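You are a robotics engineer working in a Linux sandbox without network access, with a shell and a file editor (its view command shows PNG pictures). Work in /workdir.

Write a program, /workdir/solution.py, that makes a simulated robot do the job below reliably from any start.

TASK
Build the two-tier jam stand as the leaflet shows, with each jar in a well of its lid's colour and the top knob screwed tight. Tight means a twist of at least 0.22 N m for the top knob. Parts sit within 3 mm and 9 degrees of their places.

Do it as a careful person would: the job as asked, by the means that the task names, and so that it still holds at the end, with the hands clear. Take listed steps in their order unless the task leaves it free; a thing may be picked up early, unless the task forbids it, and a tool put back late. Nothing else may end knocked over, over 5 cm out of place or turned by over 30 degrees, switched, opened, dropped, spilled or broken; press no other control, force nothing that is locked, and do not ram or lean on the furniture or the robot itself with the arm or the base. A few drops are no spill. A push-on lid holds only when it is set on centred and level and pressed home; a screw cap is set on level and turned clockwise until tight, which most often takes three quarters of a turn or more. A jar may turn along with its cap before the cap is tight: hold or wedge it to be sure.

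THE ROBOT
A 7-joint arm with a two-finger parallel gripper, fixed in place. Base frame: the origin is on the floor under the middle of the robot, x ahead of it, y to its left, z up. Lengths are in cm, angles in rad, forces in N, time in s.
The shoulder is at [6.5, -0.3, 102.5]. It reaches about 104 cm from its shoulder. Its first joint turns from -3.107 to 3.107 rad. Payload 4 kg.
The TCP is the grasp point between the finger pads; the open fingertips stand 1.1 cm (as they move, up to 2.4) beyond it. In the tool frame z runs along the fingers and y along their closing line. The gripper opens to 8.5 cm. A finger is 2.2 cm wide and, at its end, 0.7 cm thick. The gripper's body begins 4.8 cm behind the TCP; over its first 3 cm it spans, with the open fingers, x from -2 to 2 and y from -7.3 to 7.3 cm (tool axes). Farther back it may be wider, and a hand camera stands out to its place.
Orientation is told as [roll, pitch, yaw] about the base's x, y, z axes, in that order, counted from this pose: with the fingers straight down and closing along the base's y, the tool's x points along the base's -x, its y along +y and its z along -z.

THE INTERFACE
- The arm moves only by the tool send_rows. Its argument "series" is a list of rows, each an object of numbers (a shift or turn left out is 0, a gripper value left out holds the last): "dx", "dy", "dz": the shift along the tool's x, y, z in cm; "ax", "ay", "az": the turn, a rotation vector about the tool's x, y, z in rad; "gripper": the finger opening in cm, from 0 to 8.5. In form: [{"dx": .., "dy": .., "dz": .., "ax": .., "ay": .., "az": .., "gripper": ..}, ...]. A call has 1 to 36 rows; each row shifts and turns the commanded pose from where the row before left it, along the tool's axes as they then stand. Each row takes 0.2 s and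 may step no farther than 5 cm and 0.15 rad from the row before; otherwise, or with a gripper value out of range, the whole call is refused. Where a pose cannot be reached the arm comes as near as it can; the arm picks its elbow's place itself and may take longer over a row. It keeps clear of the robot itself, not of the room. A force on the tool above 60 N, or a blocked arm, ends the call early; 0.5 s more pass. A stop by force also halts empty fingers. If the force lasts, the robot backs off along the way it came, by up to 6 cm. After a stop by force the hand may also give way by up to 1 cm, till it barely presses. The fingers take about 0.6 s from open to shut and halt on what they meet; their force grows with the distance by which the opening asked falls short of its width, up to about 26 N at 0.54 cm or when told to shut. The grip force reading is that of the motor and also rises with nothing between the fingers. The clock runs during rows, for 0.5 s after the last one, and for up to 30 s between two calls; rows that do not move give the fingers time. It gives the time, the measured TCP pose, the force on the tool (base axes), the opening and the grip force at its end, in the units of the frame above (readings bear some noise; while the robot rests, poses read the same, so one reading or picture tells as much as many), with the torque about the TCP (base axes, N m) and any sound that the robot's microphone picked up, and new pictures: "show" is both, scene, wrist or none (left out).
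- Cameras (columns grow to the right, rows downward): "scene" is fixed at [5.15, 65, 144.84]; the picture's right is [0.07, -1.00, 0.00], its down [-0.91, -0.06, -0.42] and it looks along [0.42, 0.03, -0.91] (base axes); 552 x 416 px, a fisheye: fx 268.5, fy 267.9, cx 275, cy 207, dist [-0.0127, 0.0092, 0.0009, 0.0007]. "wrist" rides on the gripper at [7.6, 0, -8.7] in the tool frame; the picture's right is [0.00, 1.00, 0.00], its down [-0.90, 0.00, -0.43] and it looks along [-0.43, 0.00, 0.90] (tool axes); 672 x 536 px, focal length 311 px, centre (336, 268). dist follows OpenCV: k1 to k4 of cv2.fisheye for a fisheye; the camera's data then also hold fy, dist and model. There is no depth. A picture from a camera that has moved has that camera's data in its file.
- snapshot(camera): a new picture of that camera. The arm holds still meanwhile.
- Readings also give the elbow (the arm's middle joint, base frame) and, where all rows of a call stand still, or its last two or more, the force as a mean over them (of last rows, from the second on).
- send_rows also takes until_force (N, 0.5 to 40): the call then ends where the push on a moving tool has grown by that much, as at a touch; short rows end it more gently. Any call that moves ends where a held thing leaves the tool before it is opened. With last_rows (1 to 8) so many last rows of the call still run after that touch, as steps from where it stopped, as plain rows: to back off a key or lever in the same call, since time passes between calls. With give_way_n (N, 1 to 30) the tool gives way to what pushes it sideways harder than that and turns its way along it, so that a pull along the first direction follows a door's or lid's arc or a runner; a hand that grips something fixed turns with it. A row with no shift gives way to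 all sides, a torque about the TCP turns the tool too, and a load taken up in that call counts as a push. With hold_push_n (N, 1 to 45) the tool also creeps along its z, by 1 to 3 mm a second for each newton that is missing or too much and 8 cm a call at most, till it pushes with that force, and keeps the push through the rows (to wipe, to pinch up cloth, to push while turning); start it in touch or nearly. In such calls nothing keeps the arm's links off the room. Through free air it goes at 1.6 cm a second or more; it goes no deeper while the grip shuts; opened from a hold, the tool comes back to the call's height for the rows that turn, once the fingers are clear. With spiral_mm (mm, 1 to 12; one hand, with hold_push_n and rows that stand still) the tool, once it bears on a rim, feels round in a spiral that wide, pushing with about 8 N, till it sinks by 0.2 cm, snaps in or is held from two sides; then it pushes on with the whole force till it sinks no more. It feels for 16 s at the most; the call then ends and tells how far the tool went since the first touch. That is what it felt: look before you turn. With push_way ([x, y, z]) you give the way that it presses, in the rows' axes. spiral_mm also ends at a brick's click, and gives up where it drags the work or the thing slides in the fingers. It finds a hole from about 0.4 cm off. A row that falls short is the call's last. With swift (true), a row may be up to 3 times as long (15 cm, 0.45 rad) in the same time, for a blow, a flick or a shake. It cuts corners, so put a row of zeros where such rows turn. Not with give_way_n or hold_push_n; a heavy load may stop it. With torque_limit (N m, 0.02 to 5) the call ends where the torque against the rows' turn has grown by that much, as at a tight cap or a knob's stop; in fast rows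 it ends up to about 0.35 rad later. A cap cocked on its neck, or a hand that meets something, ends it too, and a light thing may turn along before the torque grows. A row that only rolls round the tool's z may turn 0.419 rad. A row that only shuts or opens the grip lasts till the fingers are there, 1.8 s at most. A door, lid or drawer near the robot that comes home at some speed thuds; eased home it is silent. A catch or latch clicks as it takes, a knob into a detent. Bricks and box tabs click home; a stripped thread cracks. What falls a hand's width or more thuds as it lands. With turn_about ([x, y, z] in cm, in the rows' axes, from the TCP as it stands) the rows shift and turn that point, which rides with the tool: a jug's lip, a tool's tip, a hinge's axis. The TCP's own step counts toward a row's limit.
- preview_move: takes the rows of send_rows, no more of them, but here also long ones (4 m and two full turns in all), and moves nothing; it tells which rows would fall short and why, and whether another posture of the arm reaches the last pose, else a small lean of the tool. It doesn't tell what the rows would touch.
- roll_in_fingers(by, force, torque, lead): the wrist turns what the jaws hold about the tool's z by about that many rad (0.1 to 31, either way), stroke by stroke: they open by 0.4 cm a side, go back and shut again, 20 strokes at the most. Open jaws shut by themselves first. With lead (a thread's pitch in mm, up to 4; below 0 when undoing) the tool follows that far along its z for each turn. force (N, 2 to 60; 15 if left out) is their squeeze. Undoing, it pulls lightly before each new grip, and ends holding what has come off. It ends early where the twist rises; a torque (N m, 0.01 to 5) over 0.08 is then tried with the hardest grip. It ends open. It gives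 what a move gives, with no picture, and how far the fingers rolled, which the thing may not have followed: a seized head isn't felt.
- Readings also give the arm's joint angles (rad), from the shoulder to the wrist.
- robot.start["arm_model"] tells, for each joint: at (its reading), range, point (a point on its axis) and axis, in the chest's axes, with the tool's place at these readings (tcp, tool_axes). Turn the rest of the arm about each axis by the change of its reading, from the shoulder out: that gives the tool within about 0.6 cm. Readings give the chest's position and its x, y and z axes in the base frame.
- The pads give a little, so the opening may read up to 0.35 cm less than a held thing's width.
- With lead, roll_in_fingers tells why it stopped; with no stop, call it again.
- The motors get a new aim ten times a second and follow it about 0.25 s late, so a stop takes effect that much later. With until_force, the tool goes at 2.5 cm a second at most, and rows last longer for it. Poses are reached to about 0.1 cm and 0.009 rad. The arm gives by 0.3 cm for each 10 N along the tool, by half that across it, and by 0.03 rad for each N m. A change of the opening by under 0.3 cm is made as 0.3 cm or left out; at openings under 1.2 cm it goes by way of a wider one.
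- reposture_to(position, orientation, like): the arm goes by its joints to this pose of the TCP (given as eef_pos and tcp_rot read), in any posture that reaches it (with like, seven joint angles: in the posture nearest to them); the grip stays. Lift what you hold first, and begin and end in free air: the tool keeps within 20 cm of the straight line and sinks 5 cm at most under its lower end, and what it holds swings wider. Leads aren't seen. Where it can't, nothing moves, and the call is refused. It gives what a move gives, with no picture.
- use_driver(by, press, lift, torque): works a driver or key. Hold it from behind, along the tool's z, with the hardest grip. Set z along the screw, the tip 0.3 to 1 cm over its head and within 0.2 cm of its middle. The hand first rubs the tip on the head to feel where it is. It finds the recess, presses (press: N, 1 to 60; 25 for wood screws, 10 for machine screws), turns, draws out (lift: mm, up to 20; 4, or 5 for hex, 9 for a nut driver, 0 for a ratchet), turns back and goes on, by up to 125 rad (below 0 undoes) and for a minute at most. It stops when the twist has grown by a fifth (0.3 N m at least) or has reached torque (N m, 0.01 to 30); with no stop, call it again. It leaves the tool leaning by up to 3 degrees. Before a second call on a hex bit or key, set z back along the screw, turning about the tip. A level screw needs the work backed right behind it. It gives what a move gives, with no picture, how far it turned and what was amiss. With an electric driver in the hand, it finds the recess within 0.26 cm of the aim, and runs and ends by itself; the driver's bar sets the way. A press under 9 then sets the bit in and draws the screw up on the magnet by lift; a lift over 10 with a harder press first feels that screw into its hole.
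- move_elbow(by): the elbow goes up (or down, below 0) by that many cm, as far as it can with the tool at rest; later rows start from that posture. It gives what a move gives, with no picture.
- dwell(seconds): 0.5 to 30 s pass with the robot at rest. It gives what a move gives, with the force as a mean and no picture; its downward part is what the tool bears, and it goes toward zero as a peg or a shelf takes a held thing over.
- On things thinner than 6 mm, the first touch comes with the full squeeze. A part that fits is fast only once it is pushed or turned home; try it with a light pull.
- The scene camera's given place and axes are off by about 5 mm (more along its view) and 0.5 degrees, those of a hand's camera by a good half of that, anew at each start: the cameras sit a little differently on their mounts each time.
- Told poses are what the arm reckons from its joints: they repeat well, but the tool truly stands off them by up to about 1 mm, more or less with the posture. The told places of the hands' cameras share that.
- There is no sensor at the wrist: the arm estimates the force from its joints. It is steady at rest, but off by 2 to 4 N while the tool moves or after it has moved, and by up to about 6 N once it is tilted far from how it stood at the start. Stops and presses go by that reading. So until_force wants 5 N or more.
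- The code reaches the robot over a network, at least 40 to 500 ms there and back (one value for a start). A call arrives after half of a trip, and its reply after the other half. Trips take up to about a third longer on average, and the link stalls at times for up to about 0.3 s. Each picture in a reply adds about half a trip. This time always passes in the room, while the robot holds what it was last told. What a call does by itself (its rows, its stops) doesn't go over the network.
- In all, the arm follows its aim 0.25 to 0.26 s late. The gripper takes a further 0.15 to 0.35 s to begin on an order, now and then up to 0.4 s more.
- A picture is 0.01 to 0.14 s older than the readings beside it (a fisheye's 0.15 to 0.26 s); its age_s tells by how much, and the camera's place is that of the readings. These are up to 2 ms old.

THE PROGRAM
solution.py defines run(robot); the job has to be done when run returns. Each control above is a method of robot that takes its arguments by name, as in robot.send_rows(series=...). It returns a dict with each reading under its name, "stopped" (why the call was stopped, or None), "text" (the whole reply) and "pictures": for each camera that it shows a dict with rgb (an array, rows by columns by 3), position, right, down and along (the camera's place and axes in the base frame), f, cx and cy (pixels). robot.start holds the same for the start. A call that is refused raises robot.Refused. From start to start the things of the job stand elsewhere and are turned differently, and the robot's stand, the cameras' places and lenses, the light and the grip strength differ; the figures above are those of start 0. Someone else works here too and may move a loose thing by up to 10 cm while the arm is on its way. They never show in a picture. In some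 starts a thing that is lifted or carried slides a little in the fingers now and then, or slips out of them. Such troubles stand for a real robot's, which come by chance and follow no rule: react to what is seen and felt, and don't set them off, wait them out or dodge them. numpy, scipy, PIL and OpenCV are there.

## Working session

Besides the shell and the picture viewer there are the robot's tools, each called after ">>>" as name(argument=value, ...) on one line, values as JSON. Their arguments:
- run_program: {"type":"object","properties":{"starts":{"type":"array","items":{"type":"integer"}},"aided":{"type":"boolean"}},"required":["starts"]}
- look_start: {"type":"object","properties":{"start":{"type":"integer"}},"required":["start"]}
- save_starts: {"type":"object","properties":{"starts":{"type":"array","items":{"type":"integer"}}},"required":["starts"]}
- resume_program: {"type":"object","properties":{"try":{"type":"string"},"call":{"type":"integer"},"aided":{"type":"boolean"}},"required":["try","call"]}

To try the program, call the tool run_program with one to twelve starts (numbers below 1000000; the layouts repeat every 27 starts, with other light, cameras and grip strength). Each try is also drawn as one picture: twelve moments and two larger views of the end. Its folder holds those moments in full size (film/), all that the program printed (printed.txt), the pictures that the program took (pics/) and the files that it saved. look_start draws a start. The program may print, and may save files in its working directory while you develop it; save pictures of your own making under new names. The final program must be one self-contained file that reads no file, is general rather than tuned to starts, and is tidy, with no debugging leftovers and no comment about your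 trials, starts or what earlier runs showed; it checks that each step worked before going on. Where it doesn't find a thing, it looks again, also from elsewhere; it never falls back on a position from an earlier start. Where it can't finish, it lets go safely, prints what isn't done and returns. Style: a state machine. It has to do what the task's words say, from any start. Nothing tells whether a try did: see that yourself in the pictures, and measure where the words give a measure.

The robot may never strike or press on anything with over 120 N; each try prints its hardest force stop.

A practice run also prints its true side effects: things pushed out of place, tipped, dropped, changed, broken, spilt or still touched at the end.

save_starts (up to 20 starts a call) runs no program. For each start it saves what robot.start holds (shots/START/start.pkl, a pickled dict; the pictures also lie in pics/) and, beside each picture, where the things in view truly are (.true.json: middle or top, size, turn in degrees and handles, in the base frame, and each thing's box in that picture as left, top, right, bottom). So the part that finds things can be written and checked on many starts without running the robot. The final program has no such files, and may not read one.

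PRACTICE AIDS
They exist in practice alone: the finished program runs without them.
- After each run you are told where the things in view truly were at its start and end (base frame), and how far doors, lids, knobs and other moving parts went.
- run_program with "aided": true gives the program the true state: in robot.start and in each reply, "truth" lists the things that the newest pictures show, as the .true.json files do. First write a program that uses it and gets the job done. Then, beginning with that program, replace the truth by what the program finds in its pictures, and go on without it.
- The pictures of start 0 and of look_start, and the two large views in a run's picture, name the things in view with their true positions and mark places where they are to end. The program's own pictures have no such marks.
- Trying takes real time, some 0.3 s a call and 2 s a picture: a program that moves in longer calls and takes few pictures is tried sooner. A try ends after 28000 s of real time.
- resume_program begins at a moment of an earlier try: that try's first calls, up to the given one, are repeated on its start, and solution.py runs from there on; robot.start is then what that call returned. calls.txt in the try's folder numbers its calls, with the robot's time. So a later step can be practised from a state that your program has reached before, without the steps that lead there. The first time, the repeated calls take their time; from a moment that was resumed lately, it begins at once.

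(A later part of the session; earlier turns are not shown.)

```bash
cd /workdir && cat src/d_world.py
```

```text
# ---------------------------------------------------------------- what is where

EDGE_SPREAD = 0.15  # blurred edges make a held part seem nearer by this much


class Leaflet:
    """The leaflet as an obstacle: a board that leans back from its foot line."""
    TOP, LEAN = 101.5, 0.38

    def __init__(self, a, b):
        self.middle = at_height((a + b) / 2, TABLE)
        self.along = unit(at_height(b - a, 0))
        self.half = max(apart(a, b) / 2, 42 - apart(a, b) / 2) + 1
        front = np.cross(UP, self.along)
        self.front = front * np.sign(front @ (SHOULDER - self.middle))

    def distance(self, points):
        offset = points - self.middle
        ahead = offset @ (self.front * np.cos(self.LEAN) + UP * np.sin(self.LEAN))
        return separation(ahead, abs(offset @ self.along) - self.half, points[..., 2] - self.TOP)


def find_leaflet(views):
    """Finds the leaflet's foot line: the near side of a wide patch that is white and printed."""
    cell, steps = 0.5, np.arange(-120, 120, 0.5)
    points = combinations(SHOULDER[0] + steps, steps, [TABLE]).reshape(len(steps), -1, 3)
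    votes, seen = np.zeros((2,) + points.shape[:2], np.float32)
    for view in views:
        uv = view.project(points)
        colour, clear = sample(view.colour, uv), sample(view.clear, uv)
        votes += clear * ramp(colour.min(2), 1.18, 1.28)
        seen += clear
    white = (votes > 0.45 * np.maximum(seen, 1)) & (radius(points) > 50)
    white = cv2.morphologyEx(white.astype(np.uint8), cv2.MORPH_CLOSE, np.ones((3, 3), np.uint8))
    count, labels, stats, _ = cv2.connectedComponentsWithStats(white)
    if count < 2 or stats[1:, cv2.CC_STAT_AREA].max() * cell ** 2 < 100:
        return None
    patch = points[labels == 1 + np.argmax(stats[1:, cv2.CC_STAT_AREA])][:, :2].astype(np.float32)
    hull = cv2.approxPolyDP(cv2.convexHull(patch), 1.0, True)[:, 0]
    near = [(a, b) for a, b in zip(hull, np.roll(hull, 1, 0))
            if abs(wrap(bearing(a, b) - azimuth((a + b) / 2), np.pi)) > 0.9 and radius((a + b) / 2) < radius(patch.mean(0))]
    return Leaflet(*max(near, key=lambda ends: apart(*ends))) if near else None


def rate(view, thing, reach):
    """Fits a thing near its place in a picture and gives the evidence (0 to 1) that it is there."""
    return locate(view, thing, reach) * (0.5 + 0.5 * likeness(view, thing))


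class World:
    """The loose parts, the stand as far as it is built, the held part, and the leaflet."""

    def __init__(self):
        self.mount = Mount()
        self.guesses = []
        self.stand = []
        self.held = None
        self.leaflet = None
        self.area = None
        self.handled = Counter()  # how often each part was taken up
        self.failed = []  # poses of the hand that did not work

    def blockers(self):
        return self.stand + ([self.held] if self.held else [])

    def wanted(self):
        """How many parts of each kind are still loose."""
        return Counter(COUNT) - Counter(thing.kind for thing in self.blockers())

    def loose(self, kind=None):
        """The loose parts, as far as they are known."""
        left, found = self.wanted(), []
        for thing in best_apart([t for t in self.guesses if left[t.kind] and t.score > 0.3]):
            left[thing.kind] -= 1
            if left[thing.kind] >= 0 and kind in (None, thing.kind):
                found.append(thing)
        return found

    def missing(self):
        """How many loose parts of each kind are not found."""
        return self.wanted() - Counter(thing.kind for thing in self.loose())

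    def obstacles(self):
        loose = self.loose()
        return self.stand + loose + [t for t in self.guesses if t.score > 0.5 and t not in loose]

    def riders(self, tier):
        """The jars that stand on a tier."""
        return [thing for thing in self.stand if thing.kind in {jar for _, jar in wells(tier.kind)}]

    def on_stand(self, kind):
        return next((thing for thing in self.stand if thing.kind == kind), None)

    def forget(self, thing):
        self.guesses = [t for t in self.guesses if apart(t.middle, thing.middle) > thing.radius]
        self.stand = [t for t in self.stand if t is not thing]

    def take(self, thing):
        self.forget(thing)
        self.held = thing
        self.handled[thing] += 1

    def put(self, thing, on_stand):
        self.held = None
        (self.stand if on_stand else self.guesses).append(thing)

    def margin(self, points):
        """How far points lie inside the area in which the parts were laid out."""
        return np.array([cv2.pointPolygonTest(self.area, (float(p[0]), float(p[1])), True) for p in points])

    def lookouts(self, count):
        """Spots all over the area of the parts, others for each count."""
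        steps = np.arange(-100, 100, 20.0) + 7.5 * count % 20
        spots = combinations(steps, steps, [TABLE])
        return list(spots[(self.margin(spots) > -8) & (radius(spots) > 25)])

    def add(self, found):
        for thing in found:
            if self.leaflet and self.leaflet.distance(thing.origin) < 0:
                continue
            if all(t.kind != thing.kind or apart(t.middle, thing.middle) > 1.5 for t in self.guesses):
                self.guesses.append(thing)

    def sightings(self, views, reach):
        """Rates each guess by all of these pictures, and pairs it with those that show it."""
        pairs = []
        for thing in self.guesses:
            probes = {view: thing.copy() for view in views if view.coverage(thing) > 0.6}
            scores = {view: rate(view, probe, reach) for view, probe in probes.items()}
            seen = [view for view, score in scores.items() if score > 0.35]
            if scores:
                thing.score = (sum(scores.values()) + max(scores.values())) / (len(scores) + 1.3)
            if seen:
                thing.origin = np.median([probes[view].origin for view in seen], 0)
                pairs.append((thing, seen))
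        return pairs

    def calibrate(self, views, more=()):
        """Fits the camera's mount and the places of the parts to these pictures and any more sightings."""
        for reach, reaches in ((1.3, (7, 5, 4, 3, 2)), (0.4, (3, 2, 1.5, 1.5))):
            pairs, sure = self.sightings(views, reach), self.loose()
            adjust([pair for pair in pairs if pair[0] in sure] + list(more), mount=self.mount, reaches=reaches)
            for view in views:
                view.update()
        self.guesses = [thing for thing in self.guesses if thing.score > 0.25]

    def map_table(self, views):
        self.leaflet = find_leaflet(views)
        guesses, self.guesses = sorted(self.guesses, key=lambda t: -t.score), []
        self.add(guesses)
        rims = np.vstack([thing.origin + thing.radius * circle(12) for thing in self.loose()])
        self.area = cv2.convexHull(rims[:, :2].astype(np.float32))

    def see(self, view):
        """Brings the loose parts up to date with a picture."""
        for thing in self.guesses:
            if view.coverage(thing) > 0.7:
                probe, near = thing.copy(), ramp(view.scale(thing.middle), 3, 14)
                score = rate(view, probe, 0.9)
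                thing.score += (0.15 + 0.55 * near) * (score - thing.score)
                if score > 0.4 and (near > 0.6 or apart(probe.origin, thing.origin) > 0.4):
                    thing.take_pose(probe)
        wanted = self.wanted()
        self.guesses = [thing for thing in self.guesses if thing.score > 0.2 and wanted[thing.kind]]
        found = detect(view, wanted)
        for thing in found:
            thing.score *= 0.75
        self.add(found)

    def landmark(self, view):
        """The wide part of the stand that a picture shows best."""
        return max((thing for thing in self.stand if thing.radius > 5), key=view.coverage)

    def stand_is_there(self, view):
        """Whether a picture shows the stand in its place; None if too little of it is in view."""
        mark = self.landmark(view)
        if view.coverage(mark) < 0.25:
            return None
        steps = np.linspace(-0.5, 0.5, 13) * view.scale(mark.origin)
        if mark.kind in TIERS:
            self.refit_tier(view, mark)
        return bool(view.match(mark, combinations(steps, steps), 150).max() > 0.28)

    def find_stand(self, view):
        """Looks for the stand up to a hand's breadth from its place, and tells whether it was found."""
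        mark, blockers = self.landmark(view), view.blockers
        view.blockers = [thing for thing in blockers if thing is self.held]
        found, steps = [], np.arange(-12, 12.1, 3)
        for offset in combinations(steps, steps, [0]):
            probe = Thing(mark.kind, mark.origin + offset)
            for reach in (1.8, 0.6):
                turn_to_paint(view, probe)
                match = view.slide(probe, reach)
            probe.score = locate(view, probe, 0.4) if match > 0.3 else 0.0
            found.append(probe)
        view.blockers = blockers
        best = max(found, key=lambda thing: thing.score)
        if best.score > 0.35:
            carry_along(self.stand, mark.copy(), best)
        return best.score > 0.35

    def refit_load(self, view):
        """Fits the held part to a picture, and tells whether it has slid in the fingers."""
        held, before = self.held, self.held.copy()
        ray, shifts, starts = unit(held.middle - view.eye), combinations((-1, 0, 1), range(-50, 30)), []
        for depth in np.arange(-0.6, 2.8, 0.15):
            held.origin = before.origin + depth * ray
            scores = view.match(held, shifts, 130)
            starts.append((scores.max(), held.origin + shifts[scores.argmax()] @ view.axes[:2] / view.scale(held.middle)))
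        fits = []
        for _, origin in [(1, before.origin)] + sorted(starts, key=lambda start: -start[0])[:3]:
            held.origin, held.axes = origin, before.axes
            adjust([(held, [view])], in_fingers(view, bool(fits)), reaches=(6, 4, 3, 2, 1.5, 1.5))
            fits.append(Thing(held.kind, held.origin, held.axes, view.support(held)))
        firm, free = fits[0], max(fits[1:], key=lambda fit: fit.score)
        slid = (free.score - firm.score) * np.linalg.norm(free.middle - firm.middle) > 0.045
        held.take_pose(free if slid else firm)
        held.origin += slid * EDGE_SPREAD * ray
        held.score = free.score
        return bool(slid)

    def refit_knob(self, view, knob):
        """Fits the height of the knob on its thread to a close picture and gives the support."""
        before = knob.copy()
        knob.origin = at_height(self.stand[0].origin, seat(KNOB))
        view.scan(knob, UP, -0.3, 1.2)
        adjust([(knob, [view])], lambda _: np.diag([0.05, 0.05, 0.3, 0, 0, 0]))
        knob.score = view.support(knob)
        if knob.score < 0.25:
            knob.take_pose(before)
        return knob.score

    def confirms(self, view, part):
        """Whether a picture shows a part of the stand where it is meant to be."""
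        steps = np.linspace(-0.4, 0.4, 13) * view.scale(part.middle)
        return bool(view.match(part, combinations(steps, steps), 150).max() > (0.4 if part.kind in JARS else 0.25))

    def check_jars(self, views):
        """Counts a jar as loose again if these pictures don't show it down in its well."""
        for jar in [thing for thing in self.stand if thing.kind in JARS]:
            seen = [view for view in views if view.coverage(jar) > 0.5]
            nominal = jar.copy()
            adjust([(jar, seen)], lambda _: np.diag([0.3, 0.3, 0.3, 0.04, 0.04, 0]), reaches=(6, 4, 3, 2, 1.5))
            jar.score = max((view.support(jar) for view in seen), default=1.0)
            if jar.score < 0.35 or apart(jar.middle, nominal.middle) > 0.6 or jar.middle[2] > nominal.middle[2] + 0.4:
                self.forget(jar)
                self.guesses.append(jar)
            else:
                jar.take_pose(nominal)

    def refit_tier(self, view, tier):
        """Fits a tier, which has play on the post and tips toward its jars, to a picture."""
        before, riders = tier.copy(), self.riders(tier)
        burden = sum((jar.origin - tier.origin for jar in riders), np.zeros(3)) * [1, 1, 0]
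        tipped = rot(TIER_PLAY * np.cross(UP, burden) / max(np.linalg.norm(burden), 12))
        tier.origin = at_height(self.stand[0].origin, seat(tier.kind))
        fits = []
        for turn in np.linspace(-0.1, 0.1, 11):
            tier.axes = tipped @ spin(2, before.yaw + turn)
            fits.append((view.match(tier, combinations(*[(-2, 0, 2)] * 2)).max() - abs(turn) / 2, turn, tier.axes))
        tier.axes = max(fits)[2]
        adjust([(tier, [view])], on_post, reaches=(4, 3, 2, 1.5))
        carry_along(riders, before, tier)

    def refit_post(self, view):
        """Fits the place of the post to a close picture."""
        foot = self.stand[0]
        before = foot.copy()
        adjust([(foot, [view])], lambda _: np.diag([0.15, 0.15, 0, 0, 0, 0]), reaches=(5, 4, 3, 2, 1.5))
        shift_along(self.stand[1:], before, foot)
```

```bash
cd /workdir && sed -n 1,300p src/e_planner.py
```

```text
# ---------------------------------------------------------------- the arm's kinematics

def chain(q):
    """For rows of joint angles: the joints' axes and points, the TCP and the tool's axes."""
    frame, point = np.tile(np.eye(3), (len(q), 1, 1)), np.tile(SHOULDER, (len(q), 1))
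    axes, points = [], []
    for angle, axis, sign, length in zip(q.T, (2, 1, 2, 1, 2, 1, 2), (1, 1, -1, 1, -1, 1, -1),
                                         (0, 0, UPPER_ARM, 0, FOREARM, 0, WRIST_TO_TCP)):
        axes.append(sign * frame[..., axis])
        points.append(point)
        frame = frame @ spin(axis, sign * angle)
        point = point + length * frame[..., 2]
    return np.stack(axes, 1), np.stack(points, 1), point, frame * [-1, -1, 1]


def wrist_of(poses):
    """Where the wrist is, counted from the shoulder."""
    return poses[..., :3] - WRIST_TO_TCP * axes_at(poses)[..., 2] - SHOULDER


def corner_angle(side, other, opposite):
    """The angle between two sides of a triangle."""
    return np.arccos(np.clip((side ** 2 + other ** 2 - opposite ** 2) / (2 * side * other), -1, 1))


def slack(poses):
    """How far the wrist is inside the range of reach and bend in which the arm works well."""
    wrist = wrist_of(poses)
    distance, outward = np.linalg.norm(wrist, axis=-1), apart(wrist, (0, 0))
    inner = np.minimum(distance - 27, np.minimum(outward, apart(wrist + SHOULDER, MAST)) - 14)
    droop = corner_angle(FOREARM, distance, UPPER_ARM) - np.arctan2(wrist[..., 2], outward)
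    forearm = (spin(2, bearing((0, 0), wrist)) @ spin(1, droop))[..., 0]
    bend = np.arccos(np.clip((forearm * axes_at(poses)[..., 2]).sum(-1), -1, 1))
    return np.minimum(np.minimum(72.4 - distance, inner / 2), 20 * (1.98 - bend))


def posture(pose, swivel, flip):
    """Joint angles for a pose, with the elbow swung sideways by swivel and the wrist flipped or not."""
    wrist = wrist_of(pose)
    distance, toward = np.linalg.norm(wrist), unit(wrist)
    above = unit(UP - toward * toward[2])
    bend = corner_angle(UPPER_ARM, distance, FOREARM)
    upper = np.cos(bend) * toward + np.sin(bend) * rot(swivel * toward) @ above
    facing = bearing((0, 0), wrist)
    q1 = facing + wrap(bearing((0, 0), upper) - facing, np.pi)
    q2 = np.arctan2(upper @ way(q1), upper[2])
    frame = spin(2, q1) @ spin(1, q2)
    fore = unit((wrist - UPPER_ARM * upper) @ frame)
    q3, q4 = -bearing((0, 0), fore), np.arccos(fore[2])
    rest = (frame @ spin(2, -q3) @ spin(1, q4)).T @ axes_at(pose)
    q5 = wrap(np.pi * flip - bearing((0, 0), rest[:, 2]))
    q6 = np.arccos(np.clip(rest[2, 2], -1, 1)) * (-1 if flip else 1)
    rest = (spin(2, -q5) @ spin(1, q6)).T @ rest
    return np.array([q1, q2, q3, q4, q5, q6, wrap(np.pi - bearing((0, 0), rest[:, 0]))])


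def postures(pose):
    return np.array([posture(pose, swivel, flip) for swivel in (0, -0.35, 0.35, -0.7, 0.7) for flip in (0, 1)])


def span(a, b):
    """The length of a move, with turns counted at the hand's size."""
    change = np.asarray(b) - a
    return np.maximum(np.linalg.norm(change[..., :3], axis=-1), 25 * abs(change[..., 3:]).sum(-1))


def spaced(route, step):
    """Poses along a route, at most a step apart."""
    legs = [np.linspace(a, b, int(span(a, b) / step) + 2)[1:] for a, b in zip(route, route[1:]) if span(a, b) > 1e-6]
    return np.vstack([route[:1]] + legs)


def in_reach(pose):
    """This pose, drawn in or pushed out as far as the reach demands."""
    inward = np.append(-way(azimuth(pose)), [0, 0])
    options = pose + np.outer([0, *np.arange(1, 35), *-np.arange(1, 15)], inward)
    return options[np.argmax(slack(options) > 1.5)]


def perch(pose):
    """A pose in reach that is above this one and above everything on the table."""
    return in_reach(np.maximum(pose, [-np.inf, -np.inf, HIGH, -np.inf, 0]))


# ---------------------------------------------------------------- room to move

SLIDE = 1.8  # room that is left under a load, in case it slides down in the fingers


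def cylinder_gaps(points, solids):
    """The distance from each point to the nearest of these upright cylinders."""
    points = points[..., None, :]
    z = points[..., 2]
    return separation(apart(points, solids) - solids[:, 2], np.maximum(solids[:, 3] - z, z - solids[:, 4])).min(-1)


def route_options(start, end, low, area):
    """Routes that rise, go to a point on the way, change their height, go on and sink; the best first."""
    vias = np.vstack([np.linspace(start[:3], end[:3], 5)] + [end[:3] + r * circle(10) for r in (7, 14, 22)])
    rises = np.array([0, 1.5, 3, 4.5, 6, 8, 10, 13, 17, 22, 26])
    heights = [np.append(own + rises, other) for own, other in ((start[2], end[2]), (end[2], start[2]))]
    heights = [np.unique(z[(z >= z[0]) & (z <= max(HIGH, start[2], end[2]))]) for z in heights]
    which, before, after = combinations(range(len(vias)), *heights).T
    which = which.astype(int)
    share = (apart(start, vias) + 0.01) / (apart(start, vias) + apart(vias, end) + 0.02)
    via = np.hstack([vias, start[3:] + np.outer(share, end[3:] - start[3:])])[which]
    routes = np.stack(np.broadcast_arrays(start, start, via, via, end, end), 1)
    routes[:, 1:3, 2], routes[:, 3:5, 2] = before[:, None], after[:, None]
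    lengths, levels = span(routes[:, :-1], routes[:, 1:]), (routes[:, :-1, 2] + routes[:, 1:, 2]) / 2
    cost = (lengths * (1 + (0.25 * (levels - TABLE) if low else 0.05 * abs(HIGH - levels)))).sum(1)
    if low:
        cost += 25 * np.maximum(4 - area(vias), 0)[which] * (which >= 5)
    routes = routes[np.argsort(cost)]
    return routes[slack(routes).min(1) > min(0, slack(start), slack(end)) - 0.3]


class Space:
    """Obstacles, and the room that they leave to the hand, its load and the arm."""

    def __init__(self, things, leaflet):
        self.leaflet = leaflet
        self.solids = np.vstack([[*SHOULDER[:2], 6.0, TABLE, 108.0], [*MAST, 4.5, TABLE, 170.0], solids_of(things)])
        beads = []
        for x, y, r, bottom, top in self.solids:
            if top - bottom > 5 * r:
                beads += [(x, y, z, r) for z in np.arange(top - 0.5 * r, bottom, -r)]
            else:
                rim = np.vstack([r * circle(int(7 * r) + 4), 0 * UP]) + (x, y, 0)
                beads += [(px, py, z, 0) for z in np.arange(top, bottom, -2.0) for px, py, _ in rim]
        self.beads = np.array(beads)

    def point_room(self, points, solids):
        room = cylinder_gaps(points, solids)
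        return np.minimum(room, self.leaflet.distance(points)) if self.leaflet else room

    def hand_room(self, poses, opening):
        """The hand's distance from the obstacles at each pose, up to 3 cm."""
        shape, poses = poses.shape[:-1], poses.reshape(-1, 5)
        axes, boxes = axes_at(poses), hand_boxes(opening)
        corners = np.vstack([combinations(*ranges) for ranges in boxes])
        corners = poses[:, None, :3] + np.vstack([corners, corners * [1, -1, 1]]) @ axes.transpose(0, 2, 1)
        near = (apart(poses[:, None], self.solids) - self.solids[:, 2]).min(0) < 18
        near[0] = True
        room = np.minimum(self.point_room(corners, self.solids[near]).min(1), 3.0)
        local = (self.beads[:, :3] - poses[:, None, :3]) @ axes
        local[..., 1] = abs(local[..., 1])
        reach = 3 + self.beads[:, 3:]
        inside = (local > boxes[..., 0].min(0) - reach) & (local < boxes[..., 1].max(0) + reach)
        pose, bead = np.nonzero(inside.all(-1))
        gaps = abs(local[pose, bead][:, None] - boxes.mean(2)) - np.diff(boxes)[..., 0] / 2
        np.minimum.at(room, pose, separation(*gaps.T).min(0) - self.beads[bead, 3])
        return room.reshape(shape)

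    def load_room(self, poses, load, shape):
        """The distance from the obstacles of a load (in the tool frame) whose solids lie so about its middle."""
        middle = poses[..., :3] + axes_at(poses) @ load.middle
        room, z = np.full(middle.shape[:-1], 3.0), middle[..., 2:]
        sideways = apart(middle[..., None, :], self.solids) - self.solids[:, 2]
        for r, bottom, top in shape:
            upright = np.maximum(self.solids[:, 3] - z - top, z + bottom - self.solids[:, 4])
            room = np.minimum(room, separation(sideways - r, upright).min(-1))
            if self.leaflet:
                room = np.minimum(room, self.leaflet.distance(middle + bottom * UP - r * self.leaflet.front))
        return room

    def strain(self, q, path):
        """For each start posture, how hard the arm finds it to follow a path: 0 is easy, above 5 too hard."""
        worst, links = np.zeros(len(q)), []
        for pose, turn in zip(path, axes_at(path)):
            axes, points, tcp, tool = chain(q)
            jacobian = np.concatenate([np.cross(axes, tcp[:, None] - points) / 100, axes], 2)
            error = np.hstack([(pose[:3] - tcp) / 100, np.cross(tool, turn, axisa=1, axisb=0).sum(1) / 2])
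            normal = jacobian.transpose(0, 2, 1) @ jacobian + 1e-5 * np.eye(6)
            step = (jacobian @ np.linalg.solve(normal, error[..., None]))[..., 0]
            q = q + step
            worst = np.maximum(worst, 6 * ramp(abs(step).max(1), 0.07, 0.3) * bool(links))
            worst = np.maximum(worst, 6 * ramp((JOINT_LIMITS - abs(q)).min(1), 0.3, 0.02))
            links.append(np.linspace(points[:, 3], points[:, 5], 6, axis=1))
            links.append(np.linspace(points[:, 3], points[:, 1], 6, axis=1))
        links = np.concatenate(links, 1)
        room = self.point_room(links, self.solids[1:]).min(1) - 4.6
        return np.maximum(worst, 6 * np.maximum(ramp(room, 3.5, 1.0), ramp(links[..., 2].min(1), 88, 82)))

    def route(self, start, end, opening, load=None, area=None):
        """A free route from one pose to another, low with a load and else high, or None."""
        ends = np.array([start, end])
        tests = [(lambda poses: self.hand_room(poses, opening))]
        if load:
            carried = load.out_of(start[:3], axes_at(start))
            shape = carried.solids()[:, 2:] - carried.middle[2] * np.array([0, 1, 1])
            if abs(end[4] - start[4]) > 0.3:
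                shape = np.hypot(load.radius, load.height / 2) * np.array([[1, -1, 1]])
            shape[:, 1] -= SLIDE * (load.kind != FOOT)
            tests.insert(0, lambda poses: self.load_room(poses, load, shape))
        needs = [np.minimum(room(ends), 0) * [1, 0] + 0.8 * np.maximum(room(ends), 0) - 0.1 for room in tests]

        def is_free(leg):
            path = spaced(leg, 1.5)
            away = 0.2 * apart(path[:, None], ends)
            return slack(path).min() > min(0, *slack(ends)) - 0.3 and all(
                (room(path) >= np.minimum((need + away).min(1), 1.3)).all() for room, need in zip(tests, needs))

        routes = route_options(start, end, bool(load), area)
        legs = np.stack([routes[:, :-1], routes[:, 1:]], 2)
        _, first, names = np.unique(legs.reshape(-1, 10).round(3), axis=0, return_index=True, return_inverse=True)
        legs, names = legs.reshape(-1, 2, 5)[first], names.reshape(len(routes), -1)
        free = np.full(len(legs), np.nan)
        for _ in range(400):
            left = np.flatnonzero((free[names] != 0).all(1))
            if not len(left):
                break
            untested = [name for name in names[left[0], [0, 4, 3, 1, 2]] if np.isnan(free[name])]
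            if not untested:
                return routes[left[0]]
            free[untested[0]] = is_free(legs[untested[0]])
        return None

    def stance_cost(self, poses, opening, rise):
        """How awkward it is to come straight down on each of these poses; infinite where it cannot be done."""
        columns = raised(poses[:, None], np.linspace(0, rise, int(rise / 2.5) + 2))
        reach, cost = slack(columns).min(1), np.full(len(poses), np.inf)
        within = (reach > 0) & (abs(poses[:, 4] - np.mean(TURNING_TILTS)) < np.pi / 4 + 0.12)
        if within.any():
            room = self.hand_room(columns[within], opening).min(1)
            cost[within] = np.where(room > 0.2, 4 * ramp(room, 1.4, 0.2) ** 2, np.inf)
        return cost + 2 * ramp(reach, 4, 0) ** 2 + 0.4 * wrap(poses[:, 3] - azimuth(poses)) ** 2


# ---------------------------------------------------------------- planning a transfer

# For each kind: its width between the pads, and the height on it of the fingers' lowest corner.
GRIP = {RED: (4.15, 1.4), ORANGE: (4.15, 1.4), PURPLE: (4.15, 1.4), FOOT: (1.0, 6.5),
        LARGE: (2.5, 1.1), SMALL: (2.5, 1.5), BLACK: (2.45, 0.35), BRASS: (2.45, 2.6), GREEN: (2.45, 1.5),
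        WASHER: (3.2, 0.15), KNOB: (3.2, 1.3)}
TILTS = (-0.15, 0.0, 0.15, 0.3, 0.45, 0.6, 0.75, 0.93, 1.05)
TURNING_TILTS = (TILTS[-1] - np.pi / 2, TILTS[-1])  # between these, a fallen part gets a quarter turn
TAKING_PLAY, LEAVING_PLAY = 1.6, 0.9  # by how much the fingers are wider than the part

Plan = namedtuple("Plan", "grip joints")


class Job:
    """Bringing a part to a place, which is given on a part of the stand or, with no base, on the table.

    A part is held across its axis, unless it lies and is to be taken endwise.
    """

    def __init__(self, thing, place, base=None, endwise=False):
        self.thing, self.place, self.base, self.endwise = thing, place, base, endwise
        self.kind = thing.kind
        self.width = thing.height if endwise else GRIP[self.kind][0]
        self.on_post = base is not None and base.kind == FOOT
        self.lift = 3.5 if abs(thing.lean - place.lean) > 0.7 else 1.0
        self.hover = max(7.0, thing.height + 2.0) - GRIP[self.kind][1]  # from here above, the grip is approached

    def goal(self):
        return self.place.out_of(self.base.origin, self.base.axes) if self.base else self.place.copy()

    def rise(self):
        """From how far above its goal the part is lowered."""
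        if self.on_post:
            return TABLE + SIZE[FOOT][1] + 0.8 - seat(self.kind)
        return max(self.lift, 1.7 * (self.kind != FOOT))

    def stopover(self, place):
        """The pose near a place at which the carrying ends, and from which load and goal are looked at."""
        above = raised(place, self.rise())
        if not self.on_post:
            return raised(above, SLIDE if self.base else 0.0)
        turns = np.array([0, -0.5, 0.5, -1.0, 1.0])
        options = above - np.pad(way(place[3] + turns), ((0, 0), (0, 2))) * (1.45 * self.thing.radius + 2.4)
        return options[np.argmax(np.minimum(slack(options), 3) - abs(turns))]

    def leeway(self):
        """How far above its goal the part may come to a stop and still have arrived."""
        if not self.base or self.kind == KNOB:
            return 1.25
        return 0.6 if self.on_post else 0.25

    def retreat(self):
        """How far the hand goes straight up after letting go."""
        return max(self.rise(), self.thing.height - GRIP[self.kind][1] + 1.5)

    def headings(self, thing):
        """Headings for the hand at the part in this pose; a square or lying one allows only a few."""
        if thing.lying:
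            headings = bearing((0, 0), thing.axes[:, 2]) + np.array([0, np.pi]) + self.endwise * np.pi / 2
        elif thing.radius > 5 and (thing is self.thing or self.on_post):
            headings = thing.yaw + np.arange(4) * np.pi / 2
        else:
            headings = azimuth(thing.origin) + np.linspace(-2.1, 2.1, 17)
        turns = wrap(headings - azimuth(thing.origin))
        return azimuth(thing.origin) + turns[abs(turns) < (2.6 if thing.lying else 2.2)]

    def tilts(self):
        """The hand's tilts that suit: the post has to pass the hand, and the knob is turned from above."""
        if self.kind == FOOT:
            return TILTS[-2:]
```

```bash
cd /workdir && sed -n 300,561p src/e_planner.py; cat src/f_arm.py
```

```text
            return TILTS[-2:]
        if self.kind == KNOB and self.on_post:
            return (0.0,)
        return TURNING_TILTS if self.lift > 1 else TILTS

    def grips(self, headings, tilts):
        """The hand's poses for holding the part at each of these headings and tilts."""
        thing, low = self.thing, GRIP[self.kind][1]
        anchor = thing.point(low * UP)
        if not thing.upright:
            waist = thing.middle if self.endwise else thing.point((low + 1.3) * UP)
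            anchor = at_height(waist, max(waist[2] - 1.15, TABLE + 0.15))
        heading, tilt = combinations(headings, tilts).T
        side = np.where(tilt < 0, PAD, -PAD)[:, None]
        corner = anchor + way(heading) * side * (1 - abs(tilt[:, None]) / 0.8)
        axes = attitude(heading, tilt)
        return np.column_stack([corner - axes[..., 0] * side - axes[..., 2] * fingertip(self.width), heading, tilt])


def placings(load, goal, headings):
    """The hand's poses that bring a load (in the tool frame) to a goal, at these headings."""
    k = 2 if abs(load.axes[1, 2]) < 0.7 else 0  # an axis of the load that swings with the tilt
    held, wanted = load.axes[:, k], goal.axes[:, k] @ attitude(headings, 0.0)
    tilt = wrap(np.arctan2(held[0], -held[2]) - np.arctan2(wanted[:, 0], -wanted[:, 2]))
    return np.column_stack([goal.origin - attitude(headings, tilt) @ load.origin, headings, tilt])


class Planner:
    """Chooses grips, places and routes for the world as it is now known."""

    def __init__(self, world, without=None, things=None):
        self.world = world
        self.space = Space([t for t in things or world.obstacles() if t is not without], world.leaflet)

    def route(self, start, end, opening, load=None):
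        return self.space.route(start, end, opening, load, self.world.margin)

    def best_posture(self, path):
        """The posture in which to begin a path, and its cost."""
        joints = postures(path[0])
        strain = self.space.strain(joints, path)
        cost = np.where(strain < 5, strain, 50) + 0.15 * abs(joints[:, [2, 4]]).sum(1)
        return joints[np.argmin(cost)], cost.min()

    def easy_route(self, start, end, opening, joints):
        """A short route for the empty hand that the arm can follow from this posture, or None."""
        route = self.route(start, end, opening) if span(start, end) < 45 else None
        return route if route is not None and self.space.strain(joints[None], spaced(route, 1.5))[0] < 4 else None

    def vantage(self, point, turn, distance, height, tilt):
        """A pose for looking at a point, as asked or else one that is easier to reach; None if there is none."""
        for steep, share in combinations((1, 0.5), (1, 0.6, 0.3, 0)):
            heading = azimuth(point) + share * turn
            pose = in_reach(np.array([*at_height(point - distance * way(heading), height), heading, steep * tilt]))
            if slack(pose) > 0 and self.space.hand_room(pose[None], OPEN)[0] > 1.5:
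                route = self.route(perch(pose), pose, OPEN)
                if route is not None and self.best_posture(spaced(route, 1.5))[1] < 4:
                    return pose
        return self.vantage(point, turn, distance, height + 7, tilt) if height < HIGH else None

    def stances(self, poses, opening, rise):
        """The possible ones of these poses with their costs; one that has failed before costs more."""
        cost = self.space.stance_cost(poses, opening, rise)
        cost += sum(3 * ramp(span(failed, poses), 10, 0) for failed in self.world.failed)
        return poses[cost < np.inf], cost[cost < np.inf]

    def grip_options(self, job):
        """The possible grips for a job, with their costs."""
        poses = job.grips(job.headings(job.thing), job.tilts())
        poses, cost = self.stances(poses, job.width + TAKING_PLAY, job.hover)
        return poses, cost + (poses[:, 4] - 0.3) ** 2

    def reaches(self, thing):
        """Whether the arm gets at a thing with ease."""
        job = Job(thing, thing)
        poses, costs = self.grip_options(job)
        for i in np.argsort(costs)[:4]:
            approach = self.route(perch(poses[i]), raised(poses[i], job.hover), OPEN)
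            if approach is not None:
                path = spaced(np.vstack([approach, poses[i]]), 1.5)
                if costs[i] + self.best_posture(path)[1] < 4.2:
                    return True
        return False

    def place_options(self, job, load):
        """The possible poses for setting a load down, with their costs."""
        goal = job.goal()
        return self.stances(placings(load, goal, job.headings(goal)), job.width + LEAVING_PLAY, job.retreat())

    def carry_path(self, job, load, start, place):
        """The route from start to the stopover for a place and the path of the whole delivery, or None."""
        end = job.stopover(place)
        route = self.route(start, end, job.width, load) if slack(end) > 0 else None
        if route is None or (job.kind == FOOT and np.ptp(route[:, 2]) > 1):  # the foot is too heavy to lift high
            return None
        return route, spaced(np.vstack([route, raised(place, job.rise()), place]), 1.5)

    def transfer(self, job):
        """The best grip for a job and the posture in which to begin it, or None."""
        options, places = [], {}
        for grip, cost in zip(*self.grip_options(job)):
            load = job.thing.into(grip[:3], axes_at(grip))
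            hold = (grip[4], *load.axes[:, 2].round(1))
            if hold not in places:
                places[hold] = self.place_options(job, load)
            poses, costs = places[hold]
            costs = cost + costs + 0.3 * (grip[3] - azimuth(grip) - poses[:, 3] + azimuth(poses)) ** 2
            options += [(total, grip, place, load) for total, place in zip(costs, poses)]
        best, plan = np.inf, None
        for cost, grip, place, load in sorted(options, key=lambda option: option[0])[:30]:
            if cost + 0.7 > best:
                break
            approach = self.route(perch(grip), raised(grip, job.hover), OPEN)
            delivery = self.carry_path(job, load, raised(grip, job.lift), place)
            if approach is not None and delivery:
                joints, strain = self.best_posture(np.vstack([spaced(np.vstack([approach, grip]), 1.5), delivery[1]]))
                if strain < 50 and cost + strain < best:
                    best, plan = cost + strain, Plan(grip, joints)
        return plan

    def delivery(self, job, load, start, joints):
        """The best route for a held load from where it is to the stopover at its goal, or None."""
        poses, costs = self.place_options(job, load)
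        costs = costs + 0.3 * (poses[:, 3] - azimuth(poses) - start[3] + azimuth(start)) ** 2
        best, chosen = np.inf, None
        for i in np.argsort(costs)[:12]:
            if costs[i] + 0.5 > best:
                break
            found = self.carry_path(job, load, start, poses[i])
            total = costs[i] + 2 * self.space.strain(joints[None], found[1])[0] if found else np.inf
            if total < best:
                best, chosen = total, found[0]
        return chosen


# ---------------------------------------------------------------- choosing the next job

def all_goals(origin, axes):
    """Each part where it is to end, in the leaflet's order, for a foot with this pose."""
    goals = [Thing(FOOT, origin, axes)]
    for kind in STACK:
        part = Thing(kind, at_height(origin, seat(kind)), axes)
        goals += [part] + [Thing(jar, part.point(middle + PLATE * UP)) for middle, jar in wells(kind)]
    return goals


def open_places(world):
    """The places of the leaflet's first step that is not done, and the part on which they are given."""
    for kind in STACK:
        part = world.on_stand(kind)
        if not part:
            return [Thing(kind, (seat(kind) - TABLE) * UP)], world.stand[0]
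        empty = [Thing(jar, middle + PLATE * UP) for middle, jar in wells(kind)
                 if all(apart(t.origin, part.point(middle)) > 1 for t in world.riders(part))]
        if empty:
            return empty, part
    return [], None


def building_site(world):
    """Where to build: at the foot if the arm can work there, else at the handiest place near it."""
    foot, steps = world.stand[0], np.arange(-24, 24.1, 1.5)

    def suits(places, play):
        behind = world.leaflet.distance(places) if world.leaflet else np.inf
        return (abs(radius(places) - 54) < 8 + play) & (behind > 16.5 - play)

    places = foot.origin + combinations(steps, steps, [0])
    places = places[suits(places, 0) & (world.margin(places) > foot.radius)]
    if world.on_stand(LARGE) or suits(foot.origin, 3) or world.handled[foot] > 2 or not len(places):
        return foot.origin
    cost = apart(places, foot.origin)
    for thing in world.loose():
        cost += (2 + 3 * thing.radius) * hinders(thing, thing.origin, foot, places)
    return places[np.argmin(cost)]


def hinders(thing, spot, foot, site):
    """Whether a part at a spot is in the way of the foot going to its site, or of the large tier there."""
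    path = np.linspace(foot.origin, site, 8, axis=-2)
    passed = apart(np.asarray(spot)[..., None, :], path).min(-1) < foot.radius + thing.radius + 1.5
    covered = apart(spot, site) < SIZE[LARGE][0] + thing.radius + 1.3
    return (passed & (apart(site, foot.origin) > 0.5)) | (covered & (thing.kind not in (BLACK, LARGE)))


def later_planner(world, site, kind):
    """A planner that sees only the stand, as it will be when a part of this kind is needed."""
    goals = all_goals(site, world.stand[0].axes)
    last = max(i for i, goal in enumerate(goals) if goal.kind == kind)
    return Planner(world, things=goals[:last + (kind in JARS)])


def in_the_way(world, site):
    """The loose parts that the stand would cover or cut off, the nearest first."""
    near = sorted((t for t in world.loose() if apart(t.origin, site) < 40), key=lambda t: apart(t.origin, site))
    return (t for t in near if hinders(t, t.origin, world.stand[0], site)
            or not later_planner(world, site, t.kind).reaches(t))


def free_spots(world, thing, site):
    """Free and handy spots of the table for a part, the best first."""
    steps = np.arange(-90, 90, 2.0)
    spots = combinations(SHOULDER[0] + steps, steps, [TABLE])
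    beside = apart(spots, site) - SIZE[LARGE][0] - thing.radius
    fit = (abs(radius(spots) - 55) < 20) & (beside > 3.5) & ~hinders(thing, spots, world.stand[0], site)
    spots, beside = spots[fit], beside[fit]
    others = Space([t for t in world.obstacles() if t is not thing], world.leaflet)
    room = others.point_room(spots + 0.5 * UP, others.solids) - thing.radius
    cost = 0.04 * apart(spots, thing.origin) + 4 * ramp(room, 6, 1.5) ** 2 + ((radius(spots) - 55) / 9) ** 2
    inside = world.margin(spots) - thing.radius
    cost += 1.5 * ramp(beside, 9, 3) + 2 * ramp(inside, 8, 0)
    cost[(room < 1.5) | (inside < 0) | (apart(spots, thing.origin) < 4 * thing.upright)] = np.inf
    later = later_planner(world, site, thing.kind)
    for _ in range(12):
        spot = spots[np.argmin(cost)]
        if cost.min() < np.inf and later.reaches(resting(thing.kind, spot, 0.0, thing.yaw)):
            yield spot
        cost[apart(spots, spot) < 5] = np.inf


def asides(world, thing, site):
    """Jobs that stand a part on a free spot or else lay a fallen one there so that it can be stood up."""
    if world.handled[thing] > 4:
        return
    spots, planner = [], Planner(world, thing)
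    for spot in islice(free_spots(world, thing, site), 4):
        spots.append(spot)
        yield Job(thing, resting(thing.kind, spot))
    for spot in spots * (not thing.upright):
        for turn in (2.3, -2.3, 1.5, -1.5):
            laid = resting(thing.kind, spot, np.pi / 2, azimuth(spot) + turn)
            if planner.transfer(Job(laid, resting(thing.kind, spot))):
                yield from (Job(thing, laid, endwise=endwise) for endwise in sorted({False, thing.lying}))


def possible_jobs(world):
    """The jobs that would bring the work on, the most fitting first."""
    foot, site = world.stand[0], building_site(world)
    for thing in world.loose():
        if not thing.upright:
            yield from asides(world, thing, site)
    if not world.on_stand(LARGE):
        for thing in in_the_way(world, site):
            yield from asides(world, thing, site)
    if apart(site, foot.origin) > 0.5:
        yield Job(foot, Thing(FOOT, site))
    places, base = open_places(world)
    jobs = [Job(thing, place, base) for place in places for thing in world.loose(place.kind)]
    jobs.sort(key=lambda job: 0.1 * apart(job.thing.origin, site) - radius(job.goal().origin))
    yield from [job for job in jobs if job.thing.upright][:8]
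    for thing in dict.fromkeys(job.thing for job in jobs):
        for near in sorted(world.loose(), key=lambda t: apart(t.origin, thing.origin) - t.radius)[:3]:
            yield from asides(world, near, site)


def next_job(world):
    """The first possible job for which there is a plan, and that plan."""
    for job in possible_jobs(world):
        plan = Planner(world, job.thing).transfer(job)
        if plan:
            return job, plan
    return None, None


# ---------------------------------------------------------------- moving the arm

class Halted(Exception):
    """A move did not go as it should: the hand met something, lost its load or found no way."""


class Arm:
    """Moves the hand through poses, and keeps track of the pose that the robot was last told."""
    MOST_ROWS = 36

    def __init__(self, robot):
        self.robot, self.reply = robot, robot.start
        self.point, self.axes = tool_pose(robot.start)
        self.doubt = 1.0

    @property
    def pose(self):
        facing = azimuth(self.point)
        heading = facing + wrap(np.arctan2(self.axes[0, 1], -self.axes[1, 1]) - facing)
        return np.array([*self.point, heading, np.arctan2(self.axes[2, 0], -self.axes[2, 2])])

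    @property
    def joints(self):
        return np.array(self.reply["joint angles"], float)

    @property
    def width(self):
        return float(self.reply["grip_width"])

    def read(self, reply, astray=False):
        """Takes in a reply; after a move that ended astray, the measured pose counts for more."""
        self.reply = reply
        point, axes = tool_pose(reply)
        turn = rotvec(axes @ self.axes.T)
        astray = astray or np.linalg.norm(point - self.point) > 0.4 or np.linalg.norm(turn) > 0.04
        share = 1.0 if astray else self.doubt
        self.point, self.axes = self.point + share * (point - self.point), rot(share * turn) @ self.axes
        self.doubt = 1.0 if astray else max(share / (1 + share), 0.2)

    def send(self, poses, **options):
        """Goes through these poses, one for each row, and gives the reason if it was stopped."""
        for first in range(0, len(poses), self.MOST_ROWS):
            rows, point, axes = [], self.point, self.axes
            for pose in poses[first:first + self.MOST_ROWS]:
                step = np.append((pose[:3] - point) @ axes, rotvec(axes.T @ axes_at(pose)))
                rows.append(dict(zip(("dx", "dy", "dz", "ax", "ay", "az"), step.tolist())))
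                point, axes = pose[:3], axes_at(pose)
            reply = self.robot.send_rows(series=rows, **options)
            self.point, self.axes = point, axes
            self.read(reply, bool(reply["stopped"]))
            if reply["stopped"] or np.linalg.norm(self.point - point) > 1.5:
                return reply["stopped"] or "a pose was out of reach"
        return None

    def follow(self, route, step=3.3):
        """Goes through free air along a route, easing into and out of each leg."""
        corners, legs = [self.pose, *route], []
        for a, b in zip(corners, corners[1:]):
            if span(a, b) > 0.02:
                shares = (1 - np.cos(np.linspace(0, np.pi, int(1.6 * span(a, b) / step) + 3))) / 2
                legs.extend(a + np.outer(shares[1:], b - a))
        stop = self.send(legs)
        if stop:
            raise Halted(stop)

    def feel_down(self, end, marks=(), force=8.0):
        """Goes down to a pose, slowly near the marked heights, and tells whether it touched something."""
        start, heights = self.pose, [self.point[2]]
        while heights[-1] > end[2]:
            slow = any(-0.5 < heights[-1] - mark < 0.7 for mark in (*marks, end[2]))
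            heights.append(max(heights[-1] - (0.2 if slow else 0.5), end[2]))
        return bool(self.send([at_pose(end if i else start, z) for i, z in enumerate(heights)][1:], until_force=force))

    def grip(self, opening):
        """Opens or shuts the fingers and gives the opening that they reach."""
        for _ in range(3):
            self.read(self.robot.send_rows(series=[{"gripper": float(opening)}]))
            if not opening or abs(self.width - opening) < 0.4:
                break
        return self.width

    def reposture(self, pose, joints):
        """Goes to a pose in the posture nearest to these joint angles, or else as the arm is."""
        angles = Rotation.from_matrix(axes_at(pose) @ FINGERS_DOWN).as_euler("xyz")
        try:
            reply = self.robot.reposture_to(position=pose[:3].tolist(), orientation=angles.tolist(),
                                            like=joints.tolist())
        except self.robot.Refused:
            return self.follow(arc(self.pose, pose))
        self.point, self.axes = pose[:3].copy(), axes_at(pose)
        self.read(reply, bool(reply["stopped"]))
        if reply["stopped"]:
            raise Halted(reply["stopped"])

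    def picture(self):
        self.reply = self.robot.send_rows(series=[{}], show="wrist")
        return self.reply
```

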